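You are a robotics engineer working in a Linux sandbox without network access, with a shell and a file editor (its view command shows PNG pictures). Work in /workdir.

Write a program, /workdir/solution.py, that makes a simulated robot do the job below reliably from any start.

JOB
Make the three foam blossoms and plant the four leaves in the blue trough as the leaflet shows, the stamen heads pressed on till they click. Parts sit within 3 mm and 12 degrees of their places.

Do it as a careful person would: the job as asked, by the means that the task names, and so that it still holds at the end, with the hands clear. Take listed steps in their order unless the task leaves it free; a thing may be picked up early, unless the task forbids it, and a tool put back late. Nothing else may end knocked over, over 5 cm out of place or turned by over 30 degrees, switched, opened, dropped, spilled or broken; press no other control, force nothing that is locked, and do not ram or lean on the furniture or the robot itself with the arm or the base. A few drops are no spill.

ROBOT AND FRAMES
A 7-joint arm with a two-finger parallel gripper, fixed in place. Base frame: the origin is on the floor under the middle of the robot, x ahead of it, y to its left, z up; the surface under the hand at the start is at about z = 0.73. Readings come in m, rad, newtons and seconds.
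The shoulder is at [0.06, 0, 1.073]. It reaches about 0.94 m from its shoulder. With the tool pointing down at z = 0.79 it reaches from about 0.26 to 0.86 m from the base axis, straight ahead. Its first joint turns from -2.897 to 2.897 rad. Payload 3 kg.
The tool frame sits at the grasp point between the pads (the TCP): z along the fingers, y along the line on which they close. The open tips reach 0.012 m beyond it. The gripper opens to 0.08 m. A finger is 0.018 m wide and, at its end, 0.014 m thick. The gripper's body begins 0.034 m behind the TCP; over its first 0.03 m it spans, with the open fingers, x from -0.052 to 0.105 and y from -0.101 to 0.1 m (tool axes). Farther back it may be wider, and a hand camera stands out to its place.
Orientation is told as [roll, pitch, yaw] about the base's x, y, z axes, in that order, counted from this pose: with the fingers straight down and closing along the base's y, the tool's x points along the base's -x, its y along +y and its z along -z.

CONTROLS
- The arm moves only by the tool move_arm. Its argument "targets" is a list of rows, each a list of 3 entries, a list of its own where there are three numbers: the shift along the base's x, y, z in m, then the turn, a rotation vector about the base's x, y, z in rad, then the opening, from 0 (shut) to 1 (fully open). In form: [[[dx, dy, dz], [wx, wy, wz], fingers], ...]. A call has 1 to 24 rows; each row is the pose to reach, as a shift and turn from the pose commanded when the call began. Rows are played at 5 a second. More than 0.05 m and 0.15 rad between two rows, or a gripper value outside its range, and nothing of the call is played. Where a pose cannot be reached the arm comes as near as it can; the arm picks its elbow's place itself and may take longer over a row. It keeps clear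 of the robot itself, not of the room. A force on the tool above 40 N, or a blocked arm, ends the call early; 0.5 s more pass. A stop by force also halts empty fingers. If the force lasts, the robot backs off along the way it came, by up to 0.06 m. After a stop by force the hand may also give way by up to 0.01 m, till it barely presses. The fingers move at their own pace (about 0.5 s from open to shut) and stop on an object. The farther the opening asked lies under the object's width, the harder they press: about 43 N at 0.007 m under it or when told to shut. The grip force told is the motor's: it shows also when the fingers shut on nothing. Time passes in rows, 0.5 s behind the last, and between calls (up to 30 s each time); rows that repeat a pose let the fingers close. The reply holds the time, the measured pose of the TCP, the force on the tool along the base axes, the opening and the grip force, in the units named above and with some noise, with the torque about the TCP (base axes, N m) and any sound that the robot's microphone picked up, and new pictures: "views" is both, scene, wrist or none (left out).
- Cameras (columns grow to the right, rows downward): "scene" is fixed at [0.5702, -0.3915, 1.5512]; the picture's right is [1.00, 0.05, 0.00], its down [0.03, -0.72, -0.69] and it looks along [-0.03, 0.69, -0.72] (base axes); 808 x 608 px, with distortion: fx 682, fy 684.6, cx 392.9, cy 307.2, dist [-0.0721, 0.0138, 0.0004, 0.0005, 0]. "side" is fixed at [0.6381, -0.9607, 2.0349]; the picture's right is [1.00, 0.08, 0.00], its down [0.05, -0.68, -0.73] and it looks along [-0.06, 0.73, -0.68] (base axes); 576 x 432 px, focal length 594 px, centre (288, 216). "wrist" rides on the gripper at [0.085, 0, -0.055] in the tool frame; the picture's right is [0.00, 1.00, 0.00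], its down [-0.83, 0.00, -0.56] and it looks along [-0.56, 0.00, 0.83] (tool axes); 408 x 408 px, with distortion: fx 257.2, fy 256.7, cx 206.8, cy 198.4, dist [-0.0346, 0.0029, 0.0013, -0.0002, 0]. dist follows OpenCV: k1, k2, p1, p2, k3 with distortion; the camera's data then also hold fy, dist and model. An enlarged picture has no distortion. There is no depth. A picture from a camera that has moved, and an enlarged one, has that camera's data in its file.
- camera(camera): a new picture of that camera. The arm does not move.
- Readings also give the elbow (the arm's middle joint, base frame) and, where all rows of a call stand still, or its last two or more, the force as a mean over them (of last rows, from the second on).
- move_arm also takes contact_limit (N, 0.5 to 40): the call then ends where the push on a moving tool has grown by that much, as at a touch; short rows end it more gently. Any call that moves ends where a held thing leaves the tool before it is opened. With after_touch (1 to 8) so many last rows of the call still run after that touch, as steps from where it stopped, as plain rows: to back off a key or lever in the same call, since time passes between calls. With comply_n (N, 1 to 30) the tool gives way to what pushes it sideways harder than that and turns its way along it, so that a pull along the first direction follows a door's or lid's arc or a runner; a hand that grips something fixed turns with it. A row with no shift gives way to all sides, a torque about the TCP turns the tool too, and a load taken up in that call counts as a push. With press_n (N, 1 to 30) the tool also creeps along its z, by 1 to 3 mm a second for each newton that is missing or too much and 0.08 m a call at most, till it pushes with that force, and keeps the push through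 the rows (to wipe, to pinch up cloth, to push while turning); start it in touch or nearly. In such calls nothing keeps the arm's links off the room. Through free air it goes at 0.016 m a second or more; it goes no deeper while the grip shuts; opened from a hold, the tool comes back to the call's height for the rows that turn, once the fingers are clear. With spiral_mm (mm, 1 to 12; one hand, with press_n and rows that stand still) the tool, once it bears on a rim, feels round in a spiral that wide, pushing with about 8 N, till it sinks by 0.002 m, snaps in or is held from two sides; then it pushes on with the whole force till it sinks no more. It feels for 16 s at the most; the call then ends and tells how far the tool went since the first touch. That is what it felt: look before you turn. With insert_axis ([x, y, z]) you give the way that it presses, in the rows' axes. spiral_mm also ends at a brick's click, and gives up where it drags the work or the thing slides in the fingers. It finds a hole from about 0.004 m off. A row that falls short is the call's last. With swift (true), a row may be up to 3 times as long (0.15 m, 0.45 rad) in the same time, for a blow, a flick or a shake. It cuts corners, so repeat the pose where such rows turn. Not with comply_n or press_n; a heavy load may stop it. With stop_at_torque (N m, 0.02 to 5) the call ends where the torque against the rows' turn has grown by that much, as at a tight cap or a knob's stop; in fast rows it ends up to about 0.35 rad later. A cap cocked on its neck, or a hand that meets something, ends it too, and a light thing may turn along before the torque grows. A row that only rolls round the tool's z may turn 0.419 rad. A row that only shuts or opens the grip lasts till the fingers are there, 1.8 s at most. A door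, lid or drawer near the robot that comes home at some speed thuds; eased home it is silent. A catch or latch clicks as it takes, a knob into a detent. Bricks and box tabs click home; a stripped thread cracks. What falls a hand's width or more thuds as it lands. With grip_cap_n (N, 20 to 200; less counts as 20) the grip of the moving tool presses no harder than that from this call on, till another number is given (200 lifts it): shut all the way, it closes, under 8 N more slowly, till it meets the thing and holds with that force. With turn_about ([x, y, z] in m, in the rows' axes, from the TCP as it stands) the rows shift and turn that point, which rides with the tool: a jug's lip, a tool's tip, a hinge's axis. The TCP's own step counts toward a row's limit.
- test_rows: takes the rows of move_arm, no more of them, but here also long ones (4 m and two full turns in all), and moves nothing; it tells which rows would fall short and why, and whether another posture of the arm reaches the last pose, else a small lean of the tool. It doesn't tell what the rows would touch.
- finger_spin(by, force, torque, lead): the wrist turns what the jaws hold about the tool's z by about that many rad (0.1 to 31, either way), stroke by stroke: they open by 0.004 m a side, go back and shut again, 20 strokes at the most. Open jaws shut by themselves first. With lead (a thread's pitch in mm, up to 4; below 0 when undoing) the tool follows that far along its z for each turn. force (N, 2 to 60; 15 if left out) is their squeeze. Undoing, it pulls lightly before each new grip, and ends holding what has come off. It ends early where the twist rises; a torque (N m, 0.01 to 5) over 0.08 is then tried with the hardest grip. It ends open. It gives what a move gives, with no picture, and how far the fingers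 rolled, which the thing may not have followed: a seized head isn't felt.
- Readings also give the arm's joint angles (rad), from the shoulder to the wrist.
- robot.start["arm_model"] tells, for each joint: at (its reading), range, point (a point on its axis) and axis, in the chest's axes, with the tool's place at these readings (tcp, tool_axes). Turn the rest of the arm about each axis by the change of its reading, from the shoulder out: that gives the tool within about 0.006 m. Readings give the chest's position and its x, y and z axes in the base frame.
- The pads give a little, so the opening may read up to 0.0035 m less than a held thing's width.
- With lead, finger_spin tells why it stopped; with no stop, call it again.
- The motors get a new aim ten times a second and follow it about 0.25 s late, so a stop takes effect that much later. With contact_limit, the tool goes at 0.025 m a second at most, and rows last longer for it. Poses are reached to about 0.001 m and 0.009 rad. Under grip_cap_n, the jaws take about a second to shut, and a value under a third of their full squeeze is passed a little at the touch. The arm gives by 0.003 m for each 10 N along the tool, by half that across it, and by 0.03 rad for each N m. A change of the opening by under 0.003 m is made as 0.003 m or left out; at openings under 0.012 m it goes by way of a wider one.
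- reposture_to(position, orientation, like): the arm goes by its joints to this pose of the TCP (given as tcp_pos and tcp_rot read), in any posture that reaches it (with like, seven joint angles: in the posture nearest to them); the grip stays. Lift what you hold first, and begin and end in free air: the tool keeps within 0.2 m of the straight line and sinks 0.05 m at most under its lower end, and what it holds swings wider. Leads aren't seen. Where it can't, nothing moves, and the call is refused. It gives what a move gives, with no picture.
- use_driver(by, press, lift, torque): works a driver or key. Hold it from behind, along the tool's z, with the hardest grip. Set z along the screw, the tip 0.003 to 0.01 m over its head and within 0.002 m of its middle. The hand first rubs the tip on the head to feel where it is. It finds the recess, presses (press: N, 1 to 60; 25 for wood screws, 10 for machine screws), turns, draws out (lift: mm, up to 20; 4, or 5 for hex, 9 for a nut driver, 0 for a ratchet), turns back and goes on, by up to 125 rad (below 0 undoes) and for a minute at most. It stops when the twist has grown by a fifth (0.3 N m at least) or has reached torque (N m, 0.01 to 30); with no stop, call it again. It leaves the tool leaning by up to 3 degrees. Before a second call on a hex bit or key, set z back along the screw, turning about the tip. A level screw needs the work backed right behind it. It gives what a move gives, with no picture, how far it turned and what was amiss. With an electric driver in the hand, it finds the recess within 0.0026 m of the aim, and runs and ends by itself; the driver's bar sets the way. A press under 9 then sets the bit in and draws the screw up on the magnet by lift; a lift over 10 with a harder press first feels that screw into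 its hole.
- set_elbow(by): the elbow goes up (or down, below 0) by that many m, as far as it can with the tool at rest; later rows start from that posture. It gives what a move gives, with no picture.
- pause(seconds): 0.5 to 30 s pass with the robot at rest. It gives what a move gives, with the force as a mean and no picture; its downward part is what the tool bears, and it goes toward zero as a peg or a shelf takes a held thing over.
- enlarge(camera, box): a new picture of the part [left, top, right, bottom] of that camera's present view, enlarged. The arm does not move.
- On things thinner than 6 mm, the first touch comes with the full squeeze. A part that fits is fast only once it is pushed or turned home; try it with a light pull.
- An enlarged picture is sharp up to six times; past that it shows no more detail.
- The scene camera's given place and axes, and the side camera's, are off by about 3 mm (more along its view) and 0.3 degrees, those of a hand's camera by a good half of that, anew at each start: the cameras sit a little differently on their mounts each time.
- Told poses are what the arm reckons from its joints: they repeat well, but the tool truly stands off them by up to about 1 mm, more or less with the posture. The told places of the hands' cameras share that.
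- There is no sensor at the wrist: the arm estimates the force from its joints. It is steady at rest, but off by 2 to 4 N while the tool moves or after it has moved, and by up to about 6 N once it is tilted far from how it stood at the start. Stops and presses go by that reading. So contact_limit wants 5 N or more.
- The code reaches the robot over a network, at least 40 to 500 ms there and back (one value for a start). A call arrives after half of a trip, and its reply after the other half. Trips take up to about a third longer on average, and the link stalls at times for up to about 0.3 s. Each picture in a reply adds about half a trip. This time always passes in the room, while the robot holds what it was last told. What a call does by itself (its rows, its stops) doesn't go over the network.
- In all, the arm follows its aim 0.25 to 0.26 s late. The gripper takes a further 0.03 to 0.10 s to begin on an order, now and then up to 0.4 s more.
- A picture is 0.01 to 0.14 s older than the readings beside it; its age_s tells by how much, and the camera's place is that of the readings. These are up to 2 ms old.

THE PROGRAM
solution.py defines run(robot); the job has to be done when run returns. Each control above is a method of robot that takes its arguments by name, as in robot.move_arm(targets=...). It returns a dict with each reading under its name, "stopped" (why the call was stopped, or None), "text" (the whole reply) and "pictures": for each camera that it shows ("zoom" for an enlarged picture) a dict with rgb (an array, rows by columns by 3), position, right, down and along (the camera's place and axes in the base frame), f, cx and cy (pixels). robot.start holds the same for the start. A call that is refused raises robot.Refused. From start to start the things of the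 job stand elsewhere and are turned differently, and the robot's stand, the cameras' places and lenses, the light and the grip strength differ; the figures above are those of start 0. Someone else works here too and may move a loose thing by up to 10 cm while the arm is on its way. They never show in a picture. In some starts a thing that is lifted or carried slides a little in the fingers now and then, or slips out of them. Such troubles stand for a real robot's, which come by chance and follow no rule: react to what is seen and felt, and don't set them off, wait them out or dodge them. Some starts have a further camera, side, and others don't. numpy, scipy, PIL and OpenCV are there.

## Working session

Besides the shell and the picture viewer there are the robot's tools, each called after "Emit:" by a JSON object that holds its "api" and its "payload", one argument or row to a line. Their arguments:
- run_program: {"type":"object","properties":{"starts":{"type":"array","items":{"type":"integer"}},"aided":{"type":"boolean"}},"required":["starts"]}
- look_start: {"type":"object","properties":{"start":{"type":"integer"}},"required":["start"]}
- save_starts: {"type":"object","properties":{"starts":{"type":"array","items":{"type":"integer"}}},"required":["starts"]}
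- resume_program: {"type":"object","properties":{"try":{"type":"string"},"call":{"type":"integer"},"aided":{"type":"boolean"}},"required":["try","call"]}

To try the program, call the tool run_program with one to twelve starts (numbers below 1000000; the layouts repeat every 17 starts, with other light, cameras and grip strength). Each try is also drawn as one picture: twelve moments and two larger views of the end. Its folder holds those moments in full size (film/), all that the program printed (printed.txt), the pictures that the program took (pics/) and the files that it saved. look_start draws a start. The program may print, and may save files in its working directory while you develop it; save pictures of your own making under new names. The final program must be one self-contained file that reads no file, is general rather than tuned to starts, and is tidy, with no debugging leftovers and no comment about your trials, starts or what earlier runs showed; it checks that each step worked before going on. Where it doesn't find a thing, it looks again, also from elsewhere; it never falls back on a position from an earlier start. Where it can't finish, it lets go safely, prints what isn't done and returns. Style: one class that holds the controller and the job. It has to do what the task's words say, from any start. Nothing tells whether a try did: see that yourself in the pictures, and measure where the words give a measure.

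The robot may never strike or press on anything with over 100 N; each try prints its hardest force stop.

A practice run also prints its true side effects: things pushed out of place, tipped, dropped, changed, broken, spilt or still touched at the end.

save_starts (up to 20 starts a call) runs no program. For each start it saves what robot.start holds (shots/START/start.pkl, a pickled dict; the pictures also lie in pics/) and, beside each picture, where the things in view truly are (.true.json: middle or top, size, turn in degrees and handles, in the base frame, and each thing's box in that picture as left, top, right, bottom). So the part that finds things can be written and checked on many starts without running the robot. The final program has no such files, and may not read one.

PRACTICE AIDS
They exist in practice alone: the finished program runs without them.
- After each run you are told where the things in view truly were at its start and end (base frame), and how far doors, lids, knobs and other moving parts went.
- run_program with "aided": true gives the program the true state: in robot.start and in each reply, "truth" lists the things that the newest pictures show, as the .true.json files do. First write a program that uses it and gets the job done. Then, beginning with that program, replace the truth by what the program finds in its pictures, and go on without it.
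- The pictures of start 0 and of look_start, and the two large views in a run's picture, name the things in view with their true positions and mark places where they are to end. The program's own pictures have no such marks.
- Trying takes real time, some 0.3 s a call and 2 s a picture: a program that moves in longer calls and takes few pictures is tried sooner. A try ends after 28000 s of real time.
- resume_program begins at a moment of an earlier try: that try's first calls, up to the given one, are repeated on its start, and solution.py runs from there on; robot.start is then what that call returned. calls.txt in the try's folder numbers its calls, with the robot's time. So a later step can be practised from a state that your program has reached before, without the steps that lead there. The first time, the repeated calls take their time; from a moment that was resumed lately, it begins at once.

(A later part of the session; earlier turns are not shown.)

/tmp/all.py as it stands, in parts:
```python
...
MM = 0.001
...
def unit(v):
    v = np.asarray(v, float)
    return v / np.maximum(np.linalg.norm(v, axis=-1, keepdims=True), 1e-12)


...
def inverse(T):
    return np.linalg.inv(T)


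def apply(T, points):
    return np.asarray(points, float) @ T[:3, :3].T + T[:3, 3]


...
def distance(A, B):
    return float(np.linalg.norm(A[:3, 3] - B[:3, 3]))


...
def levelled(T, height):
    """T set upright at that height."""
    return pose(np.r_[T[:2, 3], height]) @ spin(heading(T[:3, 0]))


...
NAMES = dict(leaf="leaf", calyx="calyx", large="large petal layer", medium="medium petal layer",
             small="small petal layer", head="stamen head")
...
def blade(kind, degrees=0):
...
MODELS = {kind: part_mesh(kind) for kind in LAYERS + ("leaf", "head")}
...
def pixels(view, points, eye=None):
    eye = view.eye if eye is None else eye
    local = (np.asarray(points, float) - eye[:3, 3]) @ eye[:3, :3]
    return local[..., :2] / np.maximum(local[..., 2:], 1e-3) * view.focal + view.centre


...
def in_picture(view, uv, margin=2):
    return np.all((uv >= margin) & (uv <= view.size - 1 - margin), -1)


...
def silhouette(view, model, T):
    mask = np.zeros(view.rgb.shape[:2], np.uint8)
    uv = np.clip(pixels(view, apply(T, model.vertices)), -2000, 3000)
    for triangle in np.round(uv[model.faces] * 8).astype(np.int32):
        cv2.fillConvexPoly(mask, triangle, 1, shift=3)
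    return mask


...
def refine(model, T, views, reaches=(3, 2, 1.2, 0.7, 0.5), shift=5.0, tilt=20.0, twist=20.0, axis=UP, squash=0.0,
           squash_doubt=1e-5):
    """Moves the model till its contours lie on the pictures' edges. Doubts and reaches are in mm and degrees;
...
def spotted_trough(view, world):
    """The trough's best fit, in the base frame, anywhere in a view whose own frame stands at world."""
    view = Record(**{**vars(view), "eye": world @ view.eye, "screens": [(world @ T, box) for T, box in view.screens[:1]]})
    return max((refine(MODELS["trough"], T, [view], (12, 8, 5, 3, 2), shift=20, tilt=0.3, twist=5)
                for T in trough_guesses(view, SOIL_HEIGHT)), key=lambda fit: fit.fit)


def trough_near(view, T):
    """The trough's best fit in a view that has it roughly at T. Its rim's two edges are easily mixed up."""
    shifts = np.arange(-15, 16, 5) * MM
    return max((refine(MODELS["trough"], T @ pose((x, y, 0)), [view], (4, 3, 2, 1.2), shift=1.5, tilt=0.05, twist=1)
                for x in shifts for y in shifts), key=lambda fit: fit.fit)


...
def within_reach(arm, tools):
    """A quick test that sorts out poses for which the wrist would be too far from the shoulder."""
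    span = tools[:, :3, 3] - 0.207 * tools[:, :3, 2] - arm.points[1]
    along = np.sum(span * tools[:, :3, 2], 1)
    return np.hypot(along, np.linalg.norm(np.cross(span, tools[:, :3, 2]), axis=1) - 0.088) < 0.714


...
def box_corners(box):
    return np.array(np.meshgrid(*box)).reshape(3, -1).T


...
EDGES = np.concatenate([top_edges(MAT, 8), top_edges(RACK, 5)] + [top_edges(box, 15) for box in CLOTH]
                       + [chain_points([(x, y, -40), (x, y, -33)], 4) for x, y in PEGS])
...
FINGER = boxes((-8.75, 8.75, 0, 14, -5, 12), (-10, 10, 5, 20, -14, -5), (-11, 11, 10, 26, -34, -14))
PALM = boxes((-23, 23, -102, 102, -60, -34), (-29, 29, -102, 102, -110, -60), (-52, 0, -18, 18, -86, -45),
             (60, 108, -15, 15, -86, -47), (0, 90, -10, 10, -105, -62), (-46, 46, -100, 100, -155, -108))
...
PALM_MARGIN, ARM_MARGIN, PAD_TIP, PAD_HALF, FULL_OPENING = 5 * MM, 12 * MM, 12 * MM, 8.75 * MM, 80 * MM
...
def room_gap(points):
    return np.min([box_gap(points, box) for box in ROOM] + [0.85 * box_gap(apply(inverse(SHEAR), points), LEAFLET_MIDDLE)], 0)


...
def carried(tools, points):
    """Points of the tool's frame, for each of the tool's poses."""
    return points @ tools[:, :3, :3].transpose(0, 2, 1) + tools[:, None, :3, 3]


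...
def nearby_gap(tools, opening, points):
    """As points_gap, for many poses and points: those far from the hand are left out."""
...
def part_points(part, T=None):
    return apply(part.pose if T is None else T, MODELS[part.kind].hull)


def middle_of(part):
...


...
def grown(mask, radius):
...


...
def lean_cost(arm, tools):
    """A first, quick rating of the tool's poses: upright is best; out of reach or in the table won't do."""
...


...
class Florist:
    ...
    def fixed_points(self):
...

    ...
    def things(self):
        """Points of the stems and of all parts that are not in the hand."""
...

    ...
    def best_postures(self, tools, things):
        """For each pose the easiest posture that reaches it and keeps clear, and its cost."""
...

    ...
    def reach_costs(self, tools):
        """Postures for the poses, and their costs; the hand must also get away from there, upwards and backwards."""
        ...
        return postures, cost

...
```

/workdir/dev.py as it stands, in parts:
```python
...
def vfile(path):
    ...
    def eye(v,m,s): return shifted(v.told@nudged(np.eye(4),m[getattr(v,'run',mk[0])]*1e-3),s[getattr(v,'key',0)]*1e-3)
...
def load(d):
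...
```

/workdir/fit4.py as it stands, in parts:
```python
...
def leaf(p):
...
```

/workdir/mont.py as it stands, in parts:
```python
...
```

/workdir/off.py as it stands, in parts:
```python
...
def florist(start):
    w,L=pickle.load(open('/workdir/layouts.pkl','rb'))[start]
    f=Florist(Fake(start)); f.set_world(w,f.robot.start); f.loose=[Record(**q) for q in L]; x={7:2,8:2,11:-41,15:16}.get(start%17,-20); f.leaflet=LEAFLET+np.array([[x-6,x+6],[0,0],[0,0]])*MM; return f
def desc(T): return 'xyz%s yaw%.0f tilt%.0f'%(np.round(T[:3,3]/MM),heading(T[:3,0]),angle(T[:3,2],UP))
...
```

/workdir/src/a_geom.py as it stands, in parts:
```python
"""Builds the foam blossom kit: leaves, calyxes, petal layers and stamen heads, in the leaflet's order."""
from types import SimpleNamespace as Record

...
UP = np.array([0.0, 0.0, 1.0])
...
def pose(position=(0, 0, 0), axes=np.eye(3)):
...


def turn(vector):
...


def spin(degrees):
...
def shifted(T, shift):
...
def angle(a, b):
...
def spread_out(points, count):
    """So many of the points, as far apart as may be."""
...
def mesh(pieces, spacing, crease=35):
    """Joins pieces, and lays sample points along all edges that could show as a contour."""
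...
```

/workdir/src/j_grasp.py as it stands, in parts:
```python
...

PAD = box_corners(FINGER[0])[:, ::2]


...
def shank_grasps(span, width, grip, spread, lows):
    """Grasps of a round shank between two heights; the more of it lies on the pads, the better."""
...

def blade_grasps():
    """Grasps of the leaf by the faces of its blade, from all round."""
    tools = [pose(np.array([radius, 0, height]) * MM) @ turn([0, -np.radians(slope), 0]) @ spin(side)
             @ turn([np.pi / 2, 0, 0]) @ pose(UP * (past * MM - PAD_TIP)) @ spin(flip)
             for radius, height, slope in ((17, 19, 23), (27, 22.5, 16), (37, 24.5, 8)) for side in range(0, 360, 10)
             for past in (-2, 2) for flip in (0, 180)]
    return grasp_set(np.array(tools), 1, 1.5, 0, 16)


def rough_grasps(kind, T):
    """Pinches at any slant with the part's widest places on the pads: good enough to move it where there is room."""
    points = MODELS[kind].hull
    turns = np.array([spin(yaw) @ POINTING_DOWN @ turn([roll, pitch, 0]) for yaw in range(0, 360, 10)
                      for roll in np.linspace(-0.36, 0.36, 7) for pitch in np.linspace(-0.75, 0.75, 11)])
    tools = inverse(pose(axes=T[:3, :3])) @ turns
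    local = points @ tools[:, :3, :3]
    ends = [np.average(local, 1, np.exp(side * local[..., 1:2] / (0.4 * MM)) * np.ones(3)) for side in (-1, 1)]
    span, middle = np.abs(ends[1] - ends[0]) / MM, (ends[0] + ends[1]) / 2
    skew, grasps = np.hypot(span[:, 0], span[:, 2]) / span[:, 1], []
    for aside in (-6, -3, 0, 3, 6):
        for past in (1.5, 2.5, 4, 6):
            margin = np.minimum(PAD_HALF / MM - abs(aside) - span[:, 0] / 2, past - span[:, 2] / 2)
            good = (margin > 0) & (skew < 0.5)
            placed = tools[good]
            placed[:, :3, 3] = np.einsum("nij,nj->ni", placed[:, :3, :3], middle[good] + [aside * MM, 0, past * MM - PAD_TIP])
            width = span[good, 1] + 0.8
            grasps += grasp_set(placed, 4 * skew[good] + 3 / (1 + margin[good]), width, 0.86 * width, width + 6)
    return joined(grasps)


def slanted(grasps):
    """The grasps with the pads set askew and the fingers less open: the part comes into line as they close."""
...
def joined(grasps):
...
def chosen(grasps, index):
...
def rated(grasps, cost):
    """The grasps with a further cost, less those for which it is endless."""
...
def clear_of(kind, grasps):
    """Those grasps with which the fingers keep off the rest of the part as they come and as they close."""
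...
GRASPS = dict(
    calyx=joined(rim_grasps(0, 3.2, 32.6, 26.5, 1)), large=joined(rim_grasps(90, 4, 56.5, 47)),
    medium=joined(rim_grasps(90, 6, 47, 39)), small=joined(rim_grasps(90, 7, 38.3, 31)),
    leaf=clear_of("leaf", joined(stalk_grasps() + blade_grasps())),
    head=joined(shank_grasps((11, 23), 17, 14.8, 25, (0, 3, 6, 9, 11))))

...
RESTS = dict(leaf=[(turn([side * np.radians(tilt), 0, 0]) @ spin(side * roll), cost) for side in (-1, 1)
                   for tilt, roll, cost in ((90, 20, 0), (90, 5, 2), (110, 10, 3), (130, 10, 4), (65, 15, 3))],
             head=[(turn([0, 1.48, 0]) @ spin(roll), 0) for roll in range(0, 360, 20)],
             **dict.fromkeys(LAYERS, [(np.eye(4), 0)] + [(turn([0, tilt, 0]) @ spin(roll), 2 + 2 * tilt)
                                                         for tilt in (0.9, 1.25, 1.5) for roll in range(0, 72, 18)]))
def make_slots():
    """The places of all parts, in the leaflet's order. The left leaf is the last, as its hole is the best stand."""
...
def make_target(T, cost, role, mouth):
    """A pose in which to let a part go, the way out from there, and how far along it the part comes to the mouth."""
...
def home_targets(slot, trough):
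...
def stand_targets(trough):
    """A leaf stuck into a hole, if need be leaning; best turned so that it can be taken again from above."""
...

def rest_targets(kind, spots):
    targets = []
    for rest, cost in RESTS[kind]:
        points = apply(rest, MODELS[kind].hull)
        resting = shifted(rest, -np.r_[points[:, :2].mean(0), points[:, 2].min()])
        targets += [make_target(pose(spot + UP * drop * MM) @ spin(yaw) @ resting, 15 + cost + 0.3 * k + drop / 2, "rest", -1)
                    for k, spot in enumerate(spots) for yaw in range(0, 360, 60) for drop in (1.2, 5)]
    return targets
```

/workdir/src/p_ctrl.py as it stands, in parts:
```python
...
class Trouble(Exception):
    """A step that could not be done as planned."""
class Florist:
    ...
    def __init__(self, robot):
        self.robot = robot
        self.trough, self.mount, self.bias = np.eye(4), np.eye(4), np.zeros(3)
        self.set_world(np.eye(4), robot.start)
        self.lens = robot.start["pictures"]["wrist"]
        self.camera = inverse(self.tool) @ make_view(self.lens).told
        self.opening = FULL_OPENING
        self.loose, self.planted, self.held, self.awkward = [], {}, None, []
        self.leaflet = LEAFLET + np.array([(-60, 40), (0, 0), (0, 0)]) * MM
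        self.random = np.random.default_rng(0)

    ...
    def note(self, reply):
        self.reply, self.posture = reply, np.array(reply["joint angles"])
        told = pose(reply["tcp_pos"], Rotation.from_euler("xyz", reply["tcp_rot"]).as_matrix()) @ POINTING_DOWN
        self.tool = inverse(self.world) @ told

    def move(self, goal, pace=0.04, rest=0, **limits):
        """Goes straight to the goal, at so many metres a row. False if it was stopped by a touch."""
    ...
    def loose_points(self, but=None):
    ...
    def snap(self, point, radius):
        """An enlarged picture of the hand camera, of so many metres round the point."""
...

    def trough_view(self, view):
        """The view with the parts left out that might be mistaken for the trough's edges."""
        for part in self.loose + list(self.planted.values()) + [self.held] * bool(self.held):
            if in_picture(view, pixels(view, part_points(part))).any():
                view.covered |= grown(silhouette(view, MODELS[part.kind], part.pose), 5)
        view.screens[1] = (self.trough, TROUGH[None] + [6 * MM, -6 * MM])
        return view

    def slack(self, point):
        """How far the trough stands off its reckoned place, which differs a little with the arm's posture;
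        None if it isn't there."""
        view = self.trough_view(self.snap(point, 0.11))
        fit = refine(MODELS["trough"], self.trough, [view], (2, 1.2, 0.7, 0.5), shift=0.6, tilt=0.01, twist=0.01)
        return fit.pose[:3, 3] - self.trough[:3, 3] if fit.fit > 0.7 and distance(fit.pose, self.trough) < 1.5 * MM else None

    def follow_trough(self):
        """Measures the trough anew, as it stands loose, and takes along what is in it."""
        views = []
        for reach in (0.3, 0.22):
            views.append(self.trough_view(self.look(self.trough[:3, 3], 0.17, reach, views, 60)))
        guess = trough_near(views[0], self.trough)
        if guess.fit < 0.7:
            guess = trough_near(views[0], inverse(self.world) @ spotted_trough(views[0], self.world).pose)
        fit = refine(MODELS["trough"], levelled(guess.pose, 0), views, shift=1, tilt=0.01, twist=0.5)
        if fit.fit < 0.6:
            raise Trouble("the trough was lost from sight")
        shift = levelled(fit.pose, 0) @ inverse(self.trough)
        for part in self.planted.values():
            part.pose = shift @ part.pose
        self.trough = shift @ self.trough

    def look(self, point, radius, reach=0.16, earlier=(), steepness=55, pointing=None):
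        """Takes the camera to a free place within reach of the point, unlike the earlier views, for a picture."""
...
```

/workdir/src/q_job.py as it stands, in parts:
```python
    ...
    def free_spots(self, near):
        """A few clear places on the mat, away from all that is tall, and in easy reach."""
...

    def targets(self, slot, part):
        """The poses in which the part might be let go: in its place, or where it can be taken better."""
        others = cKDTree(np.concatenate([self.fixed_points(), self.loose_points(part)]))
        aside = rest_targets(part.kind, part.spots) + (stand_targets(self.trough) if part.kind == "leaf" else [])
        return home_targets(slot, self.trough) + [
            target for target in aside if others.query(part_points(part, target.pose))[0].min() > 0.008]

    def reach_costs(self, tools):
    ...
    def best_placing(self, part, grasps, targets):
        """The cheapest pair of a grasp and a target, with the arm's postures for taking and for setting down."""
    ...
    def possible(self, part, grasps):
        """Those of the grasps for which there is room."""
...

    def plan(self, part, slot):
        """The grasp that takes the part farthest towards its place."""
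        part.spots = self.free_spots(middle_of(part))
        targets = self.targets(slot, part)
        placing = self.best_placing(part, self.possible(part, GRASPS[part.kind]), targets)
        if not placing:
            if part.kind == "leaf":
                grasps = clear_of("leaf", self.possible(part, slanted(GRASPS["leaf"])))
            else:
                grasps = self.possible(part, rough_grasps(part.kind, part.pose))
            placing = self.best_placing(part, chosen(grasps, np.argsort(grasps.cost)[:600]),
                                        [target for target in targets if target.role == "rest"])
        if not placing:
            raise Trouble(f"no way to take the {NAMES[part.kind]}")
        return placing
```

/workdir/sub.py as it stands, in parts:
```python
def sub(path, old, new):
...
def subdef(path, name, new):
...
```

```bash
cd /workdir && cat sub.py && cp -r src src_032 && cat > ed1.py <<'E'
from sub import *
P,R,J,Q='src/p_ctrl.py','src/r_hand.py','src/j_grasp.py','src/q_job.py'
sub(P,'''        self.trough, self.mount, self.bias = np.eye(4), np.eye(4), np.zeros(3)
''','''        self.trough, self.mount, self.bias, self.clicks = np.eye(4), np.eye(4), np.zeros(3), 0
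''')
sub(P,'''        self.tool = inverse(self.world) @ told
''','''        self.tool = inverse(self.world) @ told
        self.clicks += any(sound in reply.get("text", "").partition("heard:")[2] for sound in ("snap", "click"))
''')
subdef(P,'trough_view','''    def trough_view(self, view, trough):
        """The view with the parts left out that might be mistaken for the edges of the trough, if it stands so."""
        view = Record(**{**vars(view), "covered": view.covered.copy(), "screens": list(view.screens)})
        shown = [(part.kind, trough @ inverse(self.trough) @ part.pose) for part in self.planted.values()]
        shown += [(part.kind, part.pose) for part in self.loose]
        for kind, T in shown + ([(self.held.kind, view.tool @ self.held.in_hand)] if self.held else []):
            if in_picture(view, pixels(view, apply(T, MODELS[kind].hull))).any():
                view.covered |= grown(silhouette(view, MODELS[kind], T), 5)
        view.screens[1] = (trough, TROUGH[None] + [6 * MM, -6 * MM])
        return view
''')
sub(P,'view = self.trough_view(self.snap(point, 0.11))','view = self.trough_view(self.snap(point, 0.11), self.trough)')
subdef(P,'follow_trough','''    def follow_trough(self):
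        """Measures the trough anew, as it stands loose, and takes along what is in it."""
        views, fits = [], []
        for reach in (0.3, 0.22):
            views.append(self.look(self.trough[:3, 3], 0.17, reach, views, 60))
        bare = Record(**{**vars(views[0]), "screens": views[0].screens[:1]})
        for guess in (self.trough, inverse(self.world) @ spotted_trough(bare, self.world).pose):
            T = levelled(trough_near(bare, guess).pose, 0)
            fits.append(refine(MODELS["trough"], T, [self.trough_view(view, T) for view in views], shift=1, tilt=0.01, twist=0.5))
        best = max(fits, key=lambda fit: fit.fit)
        if best.fit < 0.6:
            raise Trouble("the trough was lost from sight")
        shift = levelled(best.pose, 0) @ inverse(self.trough)
        for part in self.planted.values():
            part.pose = shift @ part.pose
        self.trough = shift @ self.trough
''')
sub(J,'''def blade_grasps():''','''def brush_grasps():
    """Grasps of the stamen head's brush with which the camera sees it from the side, and so how it leans."""
    grasps = joined(shank_grasps((11, 23), 17, 0, 25, (0, 3, 6, 9, 11)))
    aside = np.degrees(np.arccos(np.abs(grasps.tools[:, 2, :3] @ SIGHT_TO_PADS)))
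    return rated(grasps, np.where(aside > 20, (np.maximum(0, 60 - aside) / 25) ** 2, np.inf))


def blade_grasps():''')
sub(J,'head=joined(shank_grasps((11, 23), 17, 14.8, 25, (0, 3, 6, 9, 11))))','head=brush_grasps())')
sub(J,'PAD = box_corners(FINGER[0])[:, ::2]\n','PAD, SIGHT_TO_PADS = box_corners(FINGER[0])[:, ::2], unit([-85, 0, 63])\n')
E
python ed1.py && export OMP_NUM_THREADS=1 OPENBLAS_NUM_THREADS=1 && time python off.py head 4.5
```

```text
def sub(path, old, new):
    s=open(path).read(); assert s.count(old)==1,(path,old[:50],s.count(old)); open(path,'w').write(s.replace(old,new))
def subdef(path, name, new):
    import re
    s=open(path).read(); m=re.search(r'^( *)def %s\(.*?(?=^\n+\1(?:def |# ---)|^\n\n\S|\Z)'%name,s,re.S|re.M); assert m,name
    open(path,'w').write(s[:m.start()]+new.lstrip('\n')+s[m.end():])
{'calyx': 840, 'large': 840, 'medium': 840, 'small': 840, 'leaf': 13502, 'head': 17280}
0 head xyz[290. -14. -33.] yaw-23 tilt88 -> home [-95  22  64] c4.5 th90 ln2 w17 0s
0 head xyz[226. -68. -34.] yaw7 tilt85 -> rest [ 264 -129  -33] c16.7 th81 ln9 w26 -> home [ 0 22 82] c2.9 th60 ln25 w17 2s
0 head xyz[381.  17. -39.] yaw69 tilt88 -> rest [ 264 -129  -33] c17.7 th86 ln27 w25 -> home [95 22 64] c2.7 th70 ln15 w17 1s
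4 head xyz[374.  -5. -32.] yaw53 tilt107 -> rest [ 283 -120  -33] c18.9 th110 ln3 w17 -> home [ 0 22 82] c2.9 th70 ln15 w17 1s
5 head xyz[240. -10. -35.] yaw-47 tilt76 -> rest [276  29 -33] c16.9 th82 ln7 w26 -> home [ 0 22 82] c2.8 th60 ln25 w17 3s
6 head xyz[395. -25. -38.] yaw-63 tilt88 -> rest [ 276 -129  -33] c17.3 th100 ln12 w17 -> home [95 22 64] c2.8 th70 ln15 w17 1s
7 head xyz[395.  22. -41.] yaw6 tilt79 -> home [ 0 22 82] c8.1 th90 ln11 w17 0s
10 head xyz[224. -42. -34.] yaw-28 tilt86 -> rest [-244 -151  -33] c16.8 th82 ln9 w26 -> home [-95  22  64] c3.5 th60 ln25 w17 2s
10 head xyz[392.  -2. -40.] yaw49 tilt66 -> rest [-244 -151  -33] c17.4 th82 ln27 w26 -> home [95 22 64] c3.6 th70 ln15 w17 1s
14 head xyz[364. -48. -34.] yaw-31 tilt85 -> home [ 0 22 82] c4.6 th90 ln5 w17 1s
15 head xyz[377.  25. -33.] yaw152 tilt105 -> rest [276 -69 -33] c17.2 th95 ln16 w26 -> home [ 0 22 82] c7.2 th80 ln11 w17 2s
real	0m23.360s
user	0m38.438s
sys	0m2.828s
```

```bash
cd /workdir && export OMP_NUM_THREADS=1 OPENBLAS_NUM_THREADS=1 && time python off.py leaf,calyx,large,medium,small 12 | cut -c1-230; ls shots/7 shots/7/pics
```

```text
{'calyx': 840, 'large': 840, 'medium': 840, 'small': 840, 'leaf': 13502, 'head': 17280}
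0 small xyz[-97. -90. -39.] yaw48 tilt3 -> rest [-250 -140  -39] c17.0 th15 ln17 w40 -> home [ 0 22 76] c0.3 th0 ln0 w38 4s
0 leaf xyz[ 248. -196.  -25.] yaw-74 tilt172 -> rest [-238 -112  -23] c21.1 th160 ln21 w12 -> stand [123 -29   8] c10.2 th80 ln30 w12 -> home [125 -30   0] c3.2 th0 ln16 w12 11s
0 leaf xyz[234.  66. -34.] yaw109 tilt90 -> rest [-266 -104  -32] c17.8 th94 ln31 w2 -> stand [-124  -30    9] c9.0 th70 ln20 w12 -> home [-45 -30   0] c1.5 th0 ln9 w12 3s
1 leaf xyz[333. 148. -27.] yaw-174 tilt160 -> rest [ 258 -152  -27] c20.3 th120 ln46 w12 -> stand [-125  -30    8] c8.0 th80 ln10 w12 -> home [ 45 -30   0] c1.3 th0 ln0 w12 3s
2 leaf xyz[386.  76. -38.] yaw36 tilt96 -> rest [-255 -116  -32] c16.9 th87 ln10 w2 -> stand [-125  -29    8] c8.3 th80 ln10 w12 -> home [125 -30   0] c1.0 th0 ln9 w12 6s
3 leaf xyz[284. 160. -40.] yaw-157 tilt90 !! no way to take the leaf 1s
4 leaf xyz[ 231. -208.  -27.] yaw11 tilt148 -> rest [ 259 -132  -32] c19.0 th140 ln11 w12 -> stand [-125  -30    8] c8.1 th80 ln10 w12 -> home [125 -30   0] c1.1 th0 ln0 w12 8s
5 small xyz[ 35. 107. -39.] yaw43 tilt1 !! no way to take the small petal layer 1s
5 leaf xyz[ 304. -199.  -25.] yaw28 tilt160 -> rest [306 -76 -32] c19.4 th130 ln46 w12 -> stand [-124  -30    8] c8.8 th80 ln10 w12 -> home [-45 -30   0] c1.4 th0 ln9 w12 8s
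6 leaf xyz[ 173. -152.  -32.] yaw-107 tilt93 -> rest [ 286 -136  -32] c16.9 th87 ln7 w2 -> stand [-123  -30    8] c8.8 th80 ln10 w12 -> home [-125  -30    0] c1.2 th10 ln18 w12 3s
6 leaf xyz[204. 121. -33.] yaw-82 tilt92 -> rest [ 254 -136  -32] c22.7 th85 ln20 w2 -> stand [-124  -29    8] c8.3 th80 ln10 w12 -> home [125 -30   0] c1.3 th0 ln9 w12 3s
6 leaf xyz[248. 144. -39.] yaw-59 tilt73 -> rest [ 275 -124  -32] c25.7 th83 ln41 w2 -> stand [-124  -30    9] c8.8 th70 ln20 w12 -> home [-45 -30   0] c1.3 th0 ln5 w12 3s
7 leaf xyz[205.  99. -27.] yaw19 tilt44 !! no way to take the leaf 2s
7 small xyz[-35.  99. -39.] yaw-26 tilt2 !! no way to take the small petal layer 1s
7 leaf xyz[319.  75. -31.] yaw129 tilt90 -> rest [265 -76 -32] c17.0 th100 ln10 w12 -> stand [-124  -30    8] c8.5 th80 ln10 w12 -> home [-45 -30   0] c1.4 th0 ln9 w12 3s
8 leaf xyz[253. 130. -35.] yaw-73 tilt53 -> rest [ 265 -116  -32] c20.4 th68 ln24 w8 -> stand [124 -30   9] c8.8 th70 ln20 w12 -> home [125 -30   0] c1.2 th0 ln5 w12 4s
9 small xyz[-121.   86.  -40.] yaw37 tilt0 -> rest [-270   40  -39] c17.5 th11 ln11 w40 -> home [95 22 58] c0.2 th0 ln0 w38 3s
9 leaf xyz[393.  78. -28.] yaw84 tilt172 -> rest [306 -16 -23] c20.9 th160 ln21 w12 -> stand [-123  -30    9] c9.5 th90 ln20 w12 -> home [ 45 -30   0] c1.9 th0 ln12 w12 9s
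9 leaf xyz[ 204. -166.  -33.] yaw-136 tilt90 -> rest [301 -32 -32] c17.1 th87 ln3 w2 -> stand [-124  -30    8] c8.2 th80 ln10 w12 -> home [-45 -30   0] c1.5 th0 ln5 w12 4s
9 leaf xyz[238. 146. -40.] yaw-48 tilt75 -> rest [281 -12 -32] c17.1 th82 ln8 w2 -> stand [-124  -30    8] c8.2 th80 ln10 w12 -> home [-125  -30    0] c1.1 th0 ln5 w12 3s
10 leaf xyz[271. 103. -34.] yaw-88 tilt90 -> rest [-294  -96  -32] c17.7 th85 ln19 w2 -> stand [-124  -30    9] c9.6 th70 ln20 w12 -> home [-45 -30   0] c1.5 th0 ln9 w12 4s
10 leaf xyz[219. 114. -34.] yaw-86 tilt90 -> rest [-299  -88  -32] c18.6 th84 ln28 w2 -> stand [-124  -30    8] c7.8 th80 ln10 w12 -> home [-125  -30    0] c1.5 th0 ln5 w12 2s
11 leaf xyz[367. 148. -26.] yaw137 tilt160 -> rest [273 -36 -18] c23.0 th160 ln39 w12 -> rest [-346  -96  -32] c17.2 th100 ln30 w12 -> stand [-124  -30    8] c7.9 th80 ln10 w12 -> home [ 45 -30   0] c1.5 th0 ln5 w12 4s
11 leaf xyz[262. 178. -39.] yaw-135 tilt90 !! no way to take the leaf 1s
13 calyx xyz[ -3.  88. -40.] yaw46 tilt2 -> rest [ 270 -140  -39] c17.3 th2 ln0 w33 -> home [ 0 22 50] c0.4 th0 ln0 w33 1s
13 leaf xyz[321.  85. -32.] yaw-123 tilt90 -> rest [-334 -136  -32] c17.6 th80 ln19 w2 -> stand [-125  -30    8] c8.1 th80 ln10 w12 -> home [-45 -30   0] c1.5 th0 ln0 w12 4s
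14 leaf xyz[275. 117. -35.] yaw165 tilt84 -> rest [-226 -144  -27] c31.2 th104 ln21 w19 -> stand [-124  -30    8] c8.4 th80 ln10 w12 -> home [-125  -30    0] c1.1 th0 ln9 w12 3s
14 calyx xyz[ -2. 111. -40.] yaw-18 tilt5 -> rest [-290  -40  -39] c17.1 th5 ln0 w32 -> home [-95  22  32] c0.3 th0 ln0 w33 1s
14 leaf xyz[317. 114. -35.] yaw-78 tilt90 -> rest [-194 -136  -32] c17.2 th82 ln11 w2 -> stand [-124  -30    8] c8.6 th80 ln10 w12 -> home [-45 -30   0] c1.4 th0 ln9 w12 3s
14 leaf xyz[ 221. -209.  -40.] yaw-99 tilt90 -> stand [-124  -29    9] c13.0 th90 ln8 w12 -> home [-125  -30    0] c2.5 th0 ln9 w12 2s
15 calyx xyz[-96.  94. -39.] yaw61 tilt2 -> rest [-270   40  -39] c17.2 th8 ln9 w33 -> home [95 22 32] c0.3 th0 ln0 w33 2s
shots/7:
pics
start.pkl

shots/7/pics:
000_scene.json
000_scene.png
000_scene.true.json
000_side.json
000_side.png
000_side.true.json
000_wrist.json
000_wrist.png
000_wrist.true.json
real	2m15.971s
user	3m57.770s
sys	0m17.615s
```

```bash
cd /workdir && cat > vw1.py <<'E'
from dev import *
L=pickle.load(open('layouts.pkl','rb'))
ims=[]
for s,pt in ((3,(284,160,-40)),(7,(205,99,-30)),(11,(262,178,-39)),(5,(35,107,-39)),(7,(-35,99,-39)),(14,(275,117,-35))):
    v=vfile('shots/%d/pics/000_scene.png'%s); w=L[s][0]; u=pixels(v,apply(w,np.array(pt)*MM))
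    im=cv2.getRectSubPix(v.rgb[...,::-1].copy(),(150,130),tuple(map(float,u))); im=cv2.resize(im,None,fx=3,fy=3,interpolation=cv2.INTER_CUBIC); cv2.circle(im,(225,195),45,(0,0,255),1); cv2.putText(im,str(s),(5,25),0,1,(0,0,255),2); ims.append(im)
    print(s,inverse(w)[:2,3]/MM)
cv2.imwrite('v/a.png',np.vstack([np.hstack(ims[:3]),np.hstack(ims[3:])]))
E
python vw1.py
```

```text
3 [-121.8731 -641.6944]
7 [ -69.6709 -694.1799]
11 [-118.8359 -643.6053]
5 [ -18.2556 -593.9522]
7 [ -69.6709 -694.1799]
14 [-119.2394 -694.3519]
```

View /workdir/v/a.png

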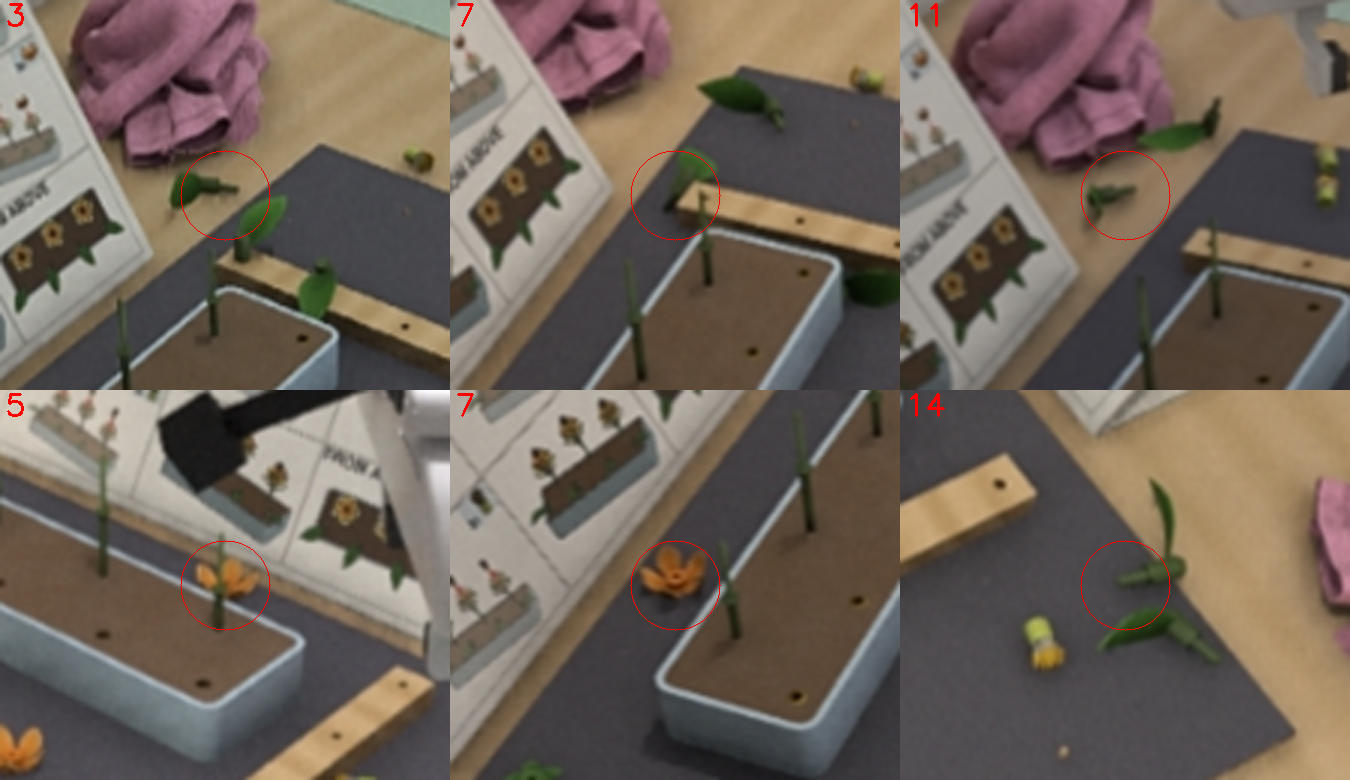

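```bash
cd /workdir && cat > ed2.py <<'E'
from sub import *
P,R,J,Q='src/p_ctrl.py','src/r_hand.py','src/j_grasp.py','src/q_job.py'
sub(P,'''        self.clicks += any(sound in reply.get("text", "").partition("heard:")[2] for sound in ("snap", "click"))
''','''        self.clicks += bool(re.search("heard:.*(snap|click)", reply.get("text", "")))
''')
sub('src/a_geom.py','from types import','import re\nfrom types import')
sub(J,'''def rough_grasps(kind, T):
    """Pinches at any slant with the part's widest places on the pads: good enough to move it where there is room."""
    points = MODELS[kind].hull
    turns''','''def rough_grasps(points, T):
    """Pinches at any slant with the widest of a part's points on the pads: good enough to move it where there is room."""
    turns''')
subdef(J,'slanted','''def slanted(grasps, slants):
    """The grasps with the pads set askew and the fingers less open: the part comes into line as they close."""
    pivot, skewed = pose(UP * 0.008), []
    for roll, yaw in slants:
        askew = np.hypot(roll, yaw)
        skewed.append(Record(tools=grasps.tools @ pivot @ turn([roll, 0, yaw]) @ inverse(pivot), grip=grasps.grip,
                             cost=grasps.cost + 1 + 3 * askew, width=grasps.width + 0.019 * askew ** 1.5,
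                             spread=grasps.width + 0.023 * askew ** 1.4 + 5 * MM))
    return joined(skewed)


def makeshift_grasps(part):
    """Sets of grasps, each less sure than the last, for a part that is hard to get at."""
    if part.kind != "leaf":
        yield rough_grasps(MODELS[part.kind].hull, part.pose)
        return
    yield slanted(GRASPS["leaf"], [(roll, yaw) for roll in (-0.4, 0, 0.4) for yaw in (-0.4, 0, 0.4)])
    points = mesh([blade("leaf")], 1).points
    yield joined([slanted(chosen(GRASPS["leaf"], slice(0, None, 3)), [(roll, yaw) for roll in (-0.4, 0, 0.4) for yaw in (-0.8, 0.8)])]
                 + [rough_grasps(spread_out(points[np.abs(points[:, 0] - radius * MM) < 4 * MM], 40), part.pose)
                    for radius in (17, 23, 29, 36)])
''')
subdef(Q,'plan','''    def plan(self, part, slot):
        """The grasp that takes the part farthest towards its place. After setbacks, chance has a say."""
        part.spots = self.free_spots(middle_of(part))
        targets, whim = self.targets(slot, part), self.random.normal(size=(3, 3)) * min(1.2, 0.4 * self.setbacks(part))
        grasps = self.possible(part, GRASPS[part.kind])
        placing = self.best_placing(part, rated(grasps, np.sum(grasps.tools[:, :3, :3] * whim, (1, 2))), targets)
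        for grasps in makeshift_grasps(part) if not placing else []:
            grasps = self.possible(part, grasps)
            grasps = rated(grasps, np.sum(grasps.tools[:, :3, :3] * whim, (1, 2)))
            if part.kind == "leaf":
                grasps = clear_of("leaf", grasps)
            placing = self.best_placing(part, chosen(grasps, np.argsort(grasps.cost)[:600]),
                                        [target for target in targets if target.role == "rest"])
            if placing:
                break
        if not placing:
            raise Trouble(f"no way to take the {NAMES[part.kind]}")
        return placing

    def setbacks(self, part):
        return sum(np.linalg.norm(point - middle_of(part)) < 0.03 for point in self.awkward)
''')
E
python ed2.py && cat > off2.py <<'E'
from off import *
def two(a):
    start,k,seed=a; f=florist(start); rng=np.random.default_rng(seed+100*start); p=f.loose[k]; slot=[s for s in make_slots() if s.kind==p.kind][0]
    if seed:
        m=middle_of(p); p.pose=pose(m+np.r_[rng.normal(size=2)*J*MM,0])@spin(rng.normal()*A)@pose(-m)@p.pose
        p.pose=shifted(p.pose,-UP*room_gap(apply(p.pose,MODELS[p.kind].vertices)).min())
    t=time.time()
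    try: r=f.plan(p,slot); G=r.grasp.tools; txt='%s c%.1f th%.0f ln%.0f w%.0f g%.0f %s'%(r.target.role,r.cost,angle(G[:3,2],-UP),angle((p.pose@G)[:3,2],-UP),r.grasp.width/MM,r.grasp.grip/MM,np.round(G[:3,3]/MM))
    except Trouble as e: txt='!! %s'%e
    return '%d %s %s %s %.0fs'%(start,p.kind,desc(p.pose),txt,time.time()-t)
import multiprocessing as mp
J,A,N=map(float,sys.argv[1:4]); jobs=[]
for a in sys.argv[4:]:
    s,x,y=map(int,a.split(',')); f=florist(s); k=np.argmin([np.linalg.norm(p.pose[:2,3]/MM-[x,y]) for p in f.loose]); jobs+=[(s,k,i) for i in range(int(N))]
for r in mp.Pool(2).imap(two,jobs): print(r,flush=True)
E
export OMP_NUM_THREADS=1 OPENBLAS_NUM_THREADS=1 && time python off2.py 2 5 3 3,284,160 7,205,99 11,262,178 14,275,117 5,35,107 7,-35,99
```

```text
3 leaf xyz[284. 160. -40.] yaw-157 tilt90 !! no way to take the leaf 1s
3 leaf xyz[286. 153. -40.] yaw-166 tilt90 rest c21.2 th108 ln19 w17 g0 [ 3.  9. -1.] 1s
3 leaf xyz[285. 154. -40.] yaw-169 tilt90 rest c21.1 th108 ln19 w17 g0 [ 3.  9. -1.] 1s
7 leaf xyz[205.  99. -27.] yaw19 tilt44 !! no way to take the leaf 9s
7 leaf xyz[207.  96. -27.] yaw23 tilt44 !! no way to take the leaf 10s
7 leaf xyz[204.  95. -26.] yaw26 tilt44 !! no way to take the leaf 10s
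11 leaf xyz[262. 178. -39.] yaw-135 tilt90 rest c25.1 th104 ln34 w18 g0 [48.  8. 23.] 1s
11 leaf xyz[263. 174. -39.] yaw-140 tilt90 !! no way to take the leaf 1s
11 leaf xyz[264. 178. -39.] yaw-142 tilt90 !! no way to take the leaf 1s
14 leaf xyz[275. 117. -35.] yaw165 tilt84 rest c29.7 th117 ln35 w17 g0 [-0. 10. -1.] 1s
14 leaf xyz[274. 117. -34.] yaw161 tilt84 rest c27.3 th117 ln35 w17 g0 [-0. 10. -1.] 1s
14 leaf xyz[271. 114. -34.] yaw163 tilt84 rest c22.0 th100 ln17 w12 g0 [ 0. 10. -0.] 0s
5 small xyz[ 35. 107. -39.] yaw43 tilt1 home c0.3 th0 ln1 w38 g31 [ 0.  0. 19.] 0s
5 small xyz[ 33. 108. -40.] yaw41 tilt1 home c0.3 th0 ln1 w38 g31 [ 0.  0. 19.] 0s
5 small xyz[ 35. 107. -40.] yaw40 tilt1 home c0.3 th0 ln1 w38 g31 [ 0.  0. 19.] 0s
7 small xyz[-35.  99. -39.] yaw-26 tilt2 home c1.6 th9 ln7 w38 g31 [-1. -0. 19.] 0s
7 small xyz[-34.  98. -40.] yaw-23 tilt2 home c0.5 th0 ln2 w38 g31 [ 0.  0. 19.] 0s
7 small xyz[-37.  97. -40.] yaw-20 tilt2 home c0.5 th0 ln2 w38 g31 [ 0.  0. 19.] 0s
real	0m23.758s
user	0m40.254s
sys	0m1.929s
```

```bash
cd /workdir && cat > off3.py <<'E'
from off import *
for a in sys.argv[1:]:
    s,x,y=map(int,a.split(',')); f=florist(s); p=f.loose[np.argmin([np.linalg.norm(p.pose[:2,3]/MM-[x,y]) for p in f.loose])]
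    print(s,desc(p.pose),'z',np.round(p.pose[:3,2],2),'x',np.round(p.pose[:3,0],2),'tip',np.round(apply(p.pose,[.054,0,.024])/MM),'pin',np.round(apply(p.pose,[0,0,-.016])/MM),'shoulder',np.round(f.arm.points[1]/MM),'near',[(q.kind,np.round(middle_of(q)/MM)) for q in f.loose if q is not p and distance(q.pose,p.pose)<.1])
    for g in [GRASPS['leaf']]+list(makeshift_grasps(p)):
        T=p.pose@g.tools; ends = carried(T, np.array([(-PAD_HALF, 0, PAD_TIP), (PAD_HALF, 0, PAD_TIP), (0.1, 0, -0.05)]))
        a=(T[:,2,2]<0)&(room_gap(ends).min(1)>0); b=a&within_reach(f.arm,T)
        g2=f.possible(p,g); g3=clear_of('leaf',g2) if len(g2.cost) else g2
        n=np.isfinite(f.reach_costs(p.pose@g3.tools[:300])[1]).sum() if len(g3.cost) else 0
        n0=np.isfinite(f.best_postures(p.pose@g3.tools[:300],f.things())[1]).sum() if len(g3.cost) else 0
        print('  all',len(T),'room',a.sum(),'reach',b.sum(),'crowd',len(g2.cost),'clear',len(g3.cost),'posture',n0,'away',n)
E
export OMP_NUM_THREADS=1 OPENBLAS_NUM_THREADS=1 && time python off3.py 3,284,160 7,205,99 11,262,178
```

```text
3 xyz[284. 160. -40.] yaw-157 tilt90 z [-0.38  0.92  0.01] x [-0.85 -0.36  0.38] tip [229. 163. -19.] pin [291. 145. -40.] shoulder [ -79. -600.  296.] near []
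  all 13502 room 2664 reach 650 crowd 0 clear 0 posture 0 away 0
  all 121518 room 25447 reach 6943 crowd 2 clear 0 posture 0 away 0
  all 28996 room 4992 reach 1391 crowd 9 clear 0 posture 0 away 0
7 xyz[205.  99. -27.] yaw19 tilt44 z [ 0.59 -0.35  0.72] x [ 0.8   0.28 -0.52] tip [263. 106. -38.] pin [196. 104. -38.] shoulder [ -27. -652.  296.] near []
  all 13502 room 3969 reach 2828 crowd 0 clear 0 posture 0 away 0
  all 121518 room 35831 reach 22819 crowd 20 clear 8 posture 8 away 8
  all 53374 room 31579 reach 23051 crowd 5176 clear 2300 posture 300 away 300
11 xyz[262. 178. -39.] yaw-135 tilt90 z [-0.7   0.71  0.  ] x [-0.66 -0.66  0.36] tip [209. 160. -20.] pin [273. 167. -39.] shoulder [ -77. -601.  297.] near []
  all 13502 room 2772 reach 394 crowd 0 clear 0 posture 0 away 0
  all 121518 room 26427 reach 4126 crowd 9 clear 0 posture 0 away 0
  all 30596 room 6881 reach 798 crowd 35 clear 1 posture 1 away 1
real	0m10.089s
user	0m9.027s
sys	0m0.898s
```

```bash
cd /workdir && cat > off4.py <<'E'
from off import *
for a in sys.argv[1:]:
    s,x,y=map(int,a.split(',')); f=florist(s); p=f.loose[np.argmin([np.linalg.norm(p.pose[:2,3]/MM-[x,y]) for p in f.loose])]
    B=joined(blade_grasps())
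    g=slanted(B,[(r,w) for r in np.arange(-.5,.51,.1) for w in np.arange(-.8,.81,.2)])
    g=rated(g,lean_cost(f.arm,p.pose@g.tools)); T=p.pose@g.tools
    corners = np.concatenate([box_corners(box) for box in FINGER]); sp=g.spread[:,None,None]/2*T[:,None,:3,1]
    fing=room_gap(np.hstack([carried(T,corners)+sp,carried(T,corners*[1,-1,1])-sp])).min(1)
    palm=room_gap(carried(T,np.concatenate([box_corners(b) for b in PALM]))).min(1)-PALM_MARGIN
    edges=nearby_gap(T,g.spread,EDGES); leaf=nearby_gap(T,g.spread,f.fixed_points())
    print(s,len(T),'fing',(fing>0).sum(),'palm',(palm>0).sum(),'edges',(edges>0).sum(),'fixed',(leaf>0).sum())
    m=np.min([fing,palm,edges,leaf],0); 
    g2=f.possible(p,g); g3=clear_of('leaf',g2); print('ok',(m>0).sum(),len(g2.cost),len(g3.cost))
    for i in np.argsort(-m)[:5]: print('  ',np.round(T[i,:3,3]/MM),'z',np.round(T[i,:3,2],2),'y',np.round(T[i,:3,1],2),np.round(np.array([fing[i],palm[i],edges[i],leaf[i]])/MM,1),'c%.1f'%g.cost[i])
E
export OMP_NUM_THREADS=1 OPENBLAS_NUM_THREADS=1 && time python off4.py 3,284,160 11,262,178
```

```text
3 2865 fing 2147 palm 378 edges 1103 fixed 192
ok 97 6 2
   [254. 169. -16.] z [-0.08  0.38 -0.92] y [ 0.11 -0.91 -0.39] [10.1  9.4 15.2 17.8] c3.6
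   [254. 169. -16.] z [-0.08  0.38 -0.92] y [-0.11  0.91  0.39] [10.1  9.4 15.2 17.8] c3.6
   [244. 167. -12.] z [-0.09  0.33 -0.94] y [-0.04  0.94  0.34] [14.9  9.3  8.1 13.3] c3.5
   [244. 167. -12.] z [-0.09  0.33 -0.94] y [ 0.04 -0.94 -0.34] [14.9  9.3  8.1 13.3] c3.5
   [244. 167. -16.] z [-0.09  0.33 -0.94] y [ 0.04 -0.94 -0.34] [10.9  9.2  7.6 14.9] c3.5
11 4327 fing 3076 palm 189 edges 1633 fixed 274
ok 68 67 16
   [218. 166. -14.] z [-0.02  0.47 -0.88] y [ 1.    0.02 -0.01] [17.1 17.  13.5  8.6] c5.0
   [220. 168. -17.] z [-0.14  0.38 -0.92] y [ 0.99  0.01 -0.15] [10.6 15.1 17.5  8.5] c5.0
   [219. 167. -13.] z [-0.14  0.38 -0.92] y [ 0.99  0.01 -0.15] [14.4 17.5 19.9  8.4] c5.0
   [217. 166. -14.] z [-0.01  0.51 -0.86] y [ 0.98 -0.15 -0.1 ] [14.9  8.3 11.7  8.9] c4.6
   [220. 170. -12.] z [-0.05  0.23 -0.97] y [0.16 0.96 0.22] [15.4  8.3 11.2  8.3] c4.6
real	0m3.273s
user	0m2.830s
sys	0m0.430s
```

```bash
cd /workdir && cat > ed3.py <<'E'
from sub import *
P,R,J,Q='src/p_ctrl.py','src/r_hand.py','src/j_grasp.py','src/q_job.py'
subdef(J,'slanted','''def slanted(grasps, rolls, yaws):
    """The grasps with the pads set askew and the fingers opened just enough: the part comes into line as they close."""
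    pivot, skewed = pose(UP * 0.008), []
    for roll, yaw in [(roll, yaw) for roll in rolls for yaw in yaws]:
        width = grasps.width + 0.016 * np.hypot(roll, yaw) ** 1.3 * np.where(grasps.width < 3 * MM, 1.8, 1)
        skewed.append(Record(tools=grasps.tools @ pivot @ turn([roll, 0, yaw]) @ inverse(pivot), grip=grasps.grip,
                             cost=grasps.cost + 1 + 3 * np.hypot(roll, yaw), width=width, spread=width + 6 * MM))
    return joined(skewed)
''')
subdef(J,'makeshift_grasps','''def makeshift_grasps(part):
    """Sets of grasps, each less sure than the last, for a part that is hard to get at."""
    if part.kind != "leaf":
        yield rough_grasps(MODELS[part.kind].hull, part.pose)
        return
    yield slanted(GRASPS["leaf"], (-0.4, 0, 0.4), (-0.4, 0, 0.4))
    yield slanted(joined(blade_grasps()), np.linspace(-0.5, 0.5, 11), np.linspace(-0.8, 0.8, 9))
    points = mesh([blade("leaf")], 1).points
    yield joined([rough_grasps(spread_out(points[np.abs(points[:, 0] - radius * MM) < 4 * MM], 40), part.pose)
                  for radius in (17, 23, 29, 36)])
''')
subdef(J,'rest_targets','''def rest_targets(part, spots):
    """The part laid down at the spots, in a handy way or else as it lies now."""
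    targets = []
    for rest, cost in RESTS[part.kind] + [(pose(axes=part.pose[:3, :3]), 6)]:
        points = apply(rest, MODELS[part.kind].hull)
        resting = shifted(rest, -np.r_[points[:, :2].mean(0), points[:, 2].min()])
        targets += [make_target(pose(spot + UP * drop * MM) @ spin(yaw) @ resting, 15 + cost + 0.3 * k + drop / 2, "rest", -1)
                    for k, spot in enumerate(spots) for yaw in range(0, 360, 60) for drop in (1.2, 5)]
    return targets
''')
subdef(Q,'targets','''    def targets(self, slot, part):
        """The poses in which the part might be let go: in its place, or where it can be taken better."""
        others = cKDTree(np.concatenate([self.fixed_points(), self.loose_points(part)]))
        aside = part.rests + (stand_targets(self.trough) if part.kind == "leaf" else [])
        aside = [target for target in aside if others.query(part_points(part, target.pose))[0].min() > 0.008]
        return aside + (home_targets(slot, self.trough) if slot.name else [])
''')
sub(Q,'part.spots = self.free_spots(middle_of(part))','part.rests = rest_targets(part, self.free_spots(middle_of(part)))')
E
python ed3.py; export OMP_NUM_THREADS=1 OPENBLAS_NUM_THREADS=1 && time python off2.py 2 5 3 3,284,160 7,205,99 11,262,178 14,275,117
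```

```text
3 leaf xyz[284. 160. -40.] yaw-157 tilt90 rest c30.0 th113 ln23 w14 g0 [32. 12. 20.] 1s
3 leaf xyz[286. 153. -40.] yaw-166 tilt90 rest c21.2 th108 ln19 w17 g0 [ 3.  9. -1.] 1s
3 leaf xyz[285. 154. -40.] yaw-169 tilt90 rest c21.1 th108 ln19 w17 g0 [ 3.  9. -1.] 1s
7 leaf xyz[205.  99. -27.] yaw19 tilt44 rest c27.0 th41 ln5 w20 g0 [-9.  3. 20.] 1s
7 leaf xyz[207.  96. -27.] yaw23 tilt44 rest c26.5 th33 ln11 w20 g0 [-8.  3. 19.] 2s
7 leaf xyz[204.  95. -26.] yaw26 tilt44 rest c26.3 th45 ln5 w17 g0 [-9.  3. 17.] 2s
11 leaf xyz[262. 178. -39.] yaw-135 tilt90 rest c20.1 th105 ln17 w15 g0 [33. 12. 21.] 1s
11 leaf xyz[263. 174. -39.] yaw-140 tilt90 rest c20.0 th105 ln17 w15 g0 [33. 12. 21.] 1s
11 leaf xyz[264. 178. -39.] yaw-142 tilt90 rest c20.1 th109 ln20 w15 g0 [43. 12. 22.] 1s
14 leaf xyz[275. 117. -35.] yaw165 tilt84 rest c29.4 th117 ln35 w17 g0 [-0. 10. -1.] 1s
14 leaf xyz[274. 117. -34.] yaw161 tilt84 rest c27.0 th117 ln35 w17 g0 [-0. 10. -1.] 1s
14 leaf xyz[271. 114. -34.] yaw163 tilt84 rest c22.0 th100 ln17 w12 g0 [ 0. 10. -0.] 1s
real	0m9.491s
user	0m14.335s
sys	0m1.212s
```

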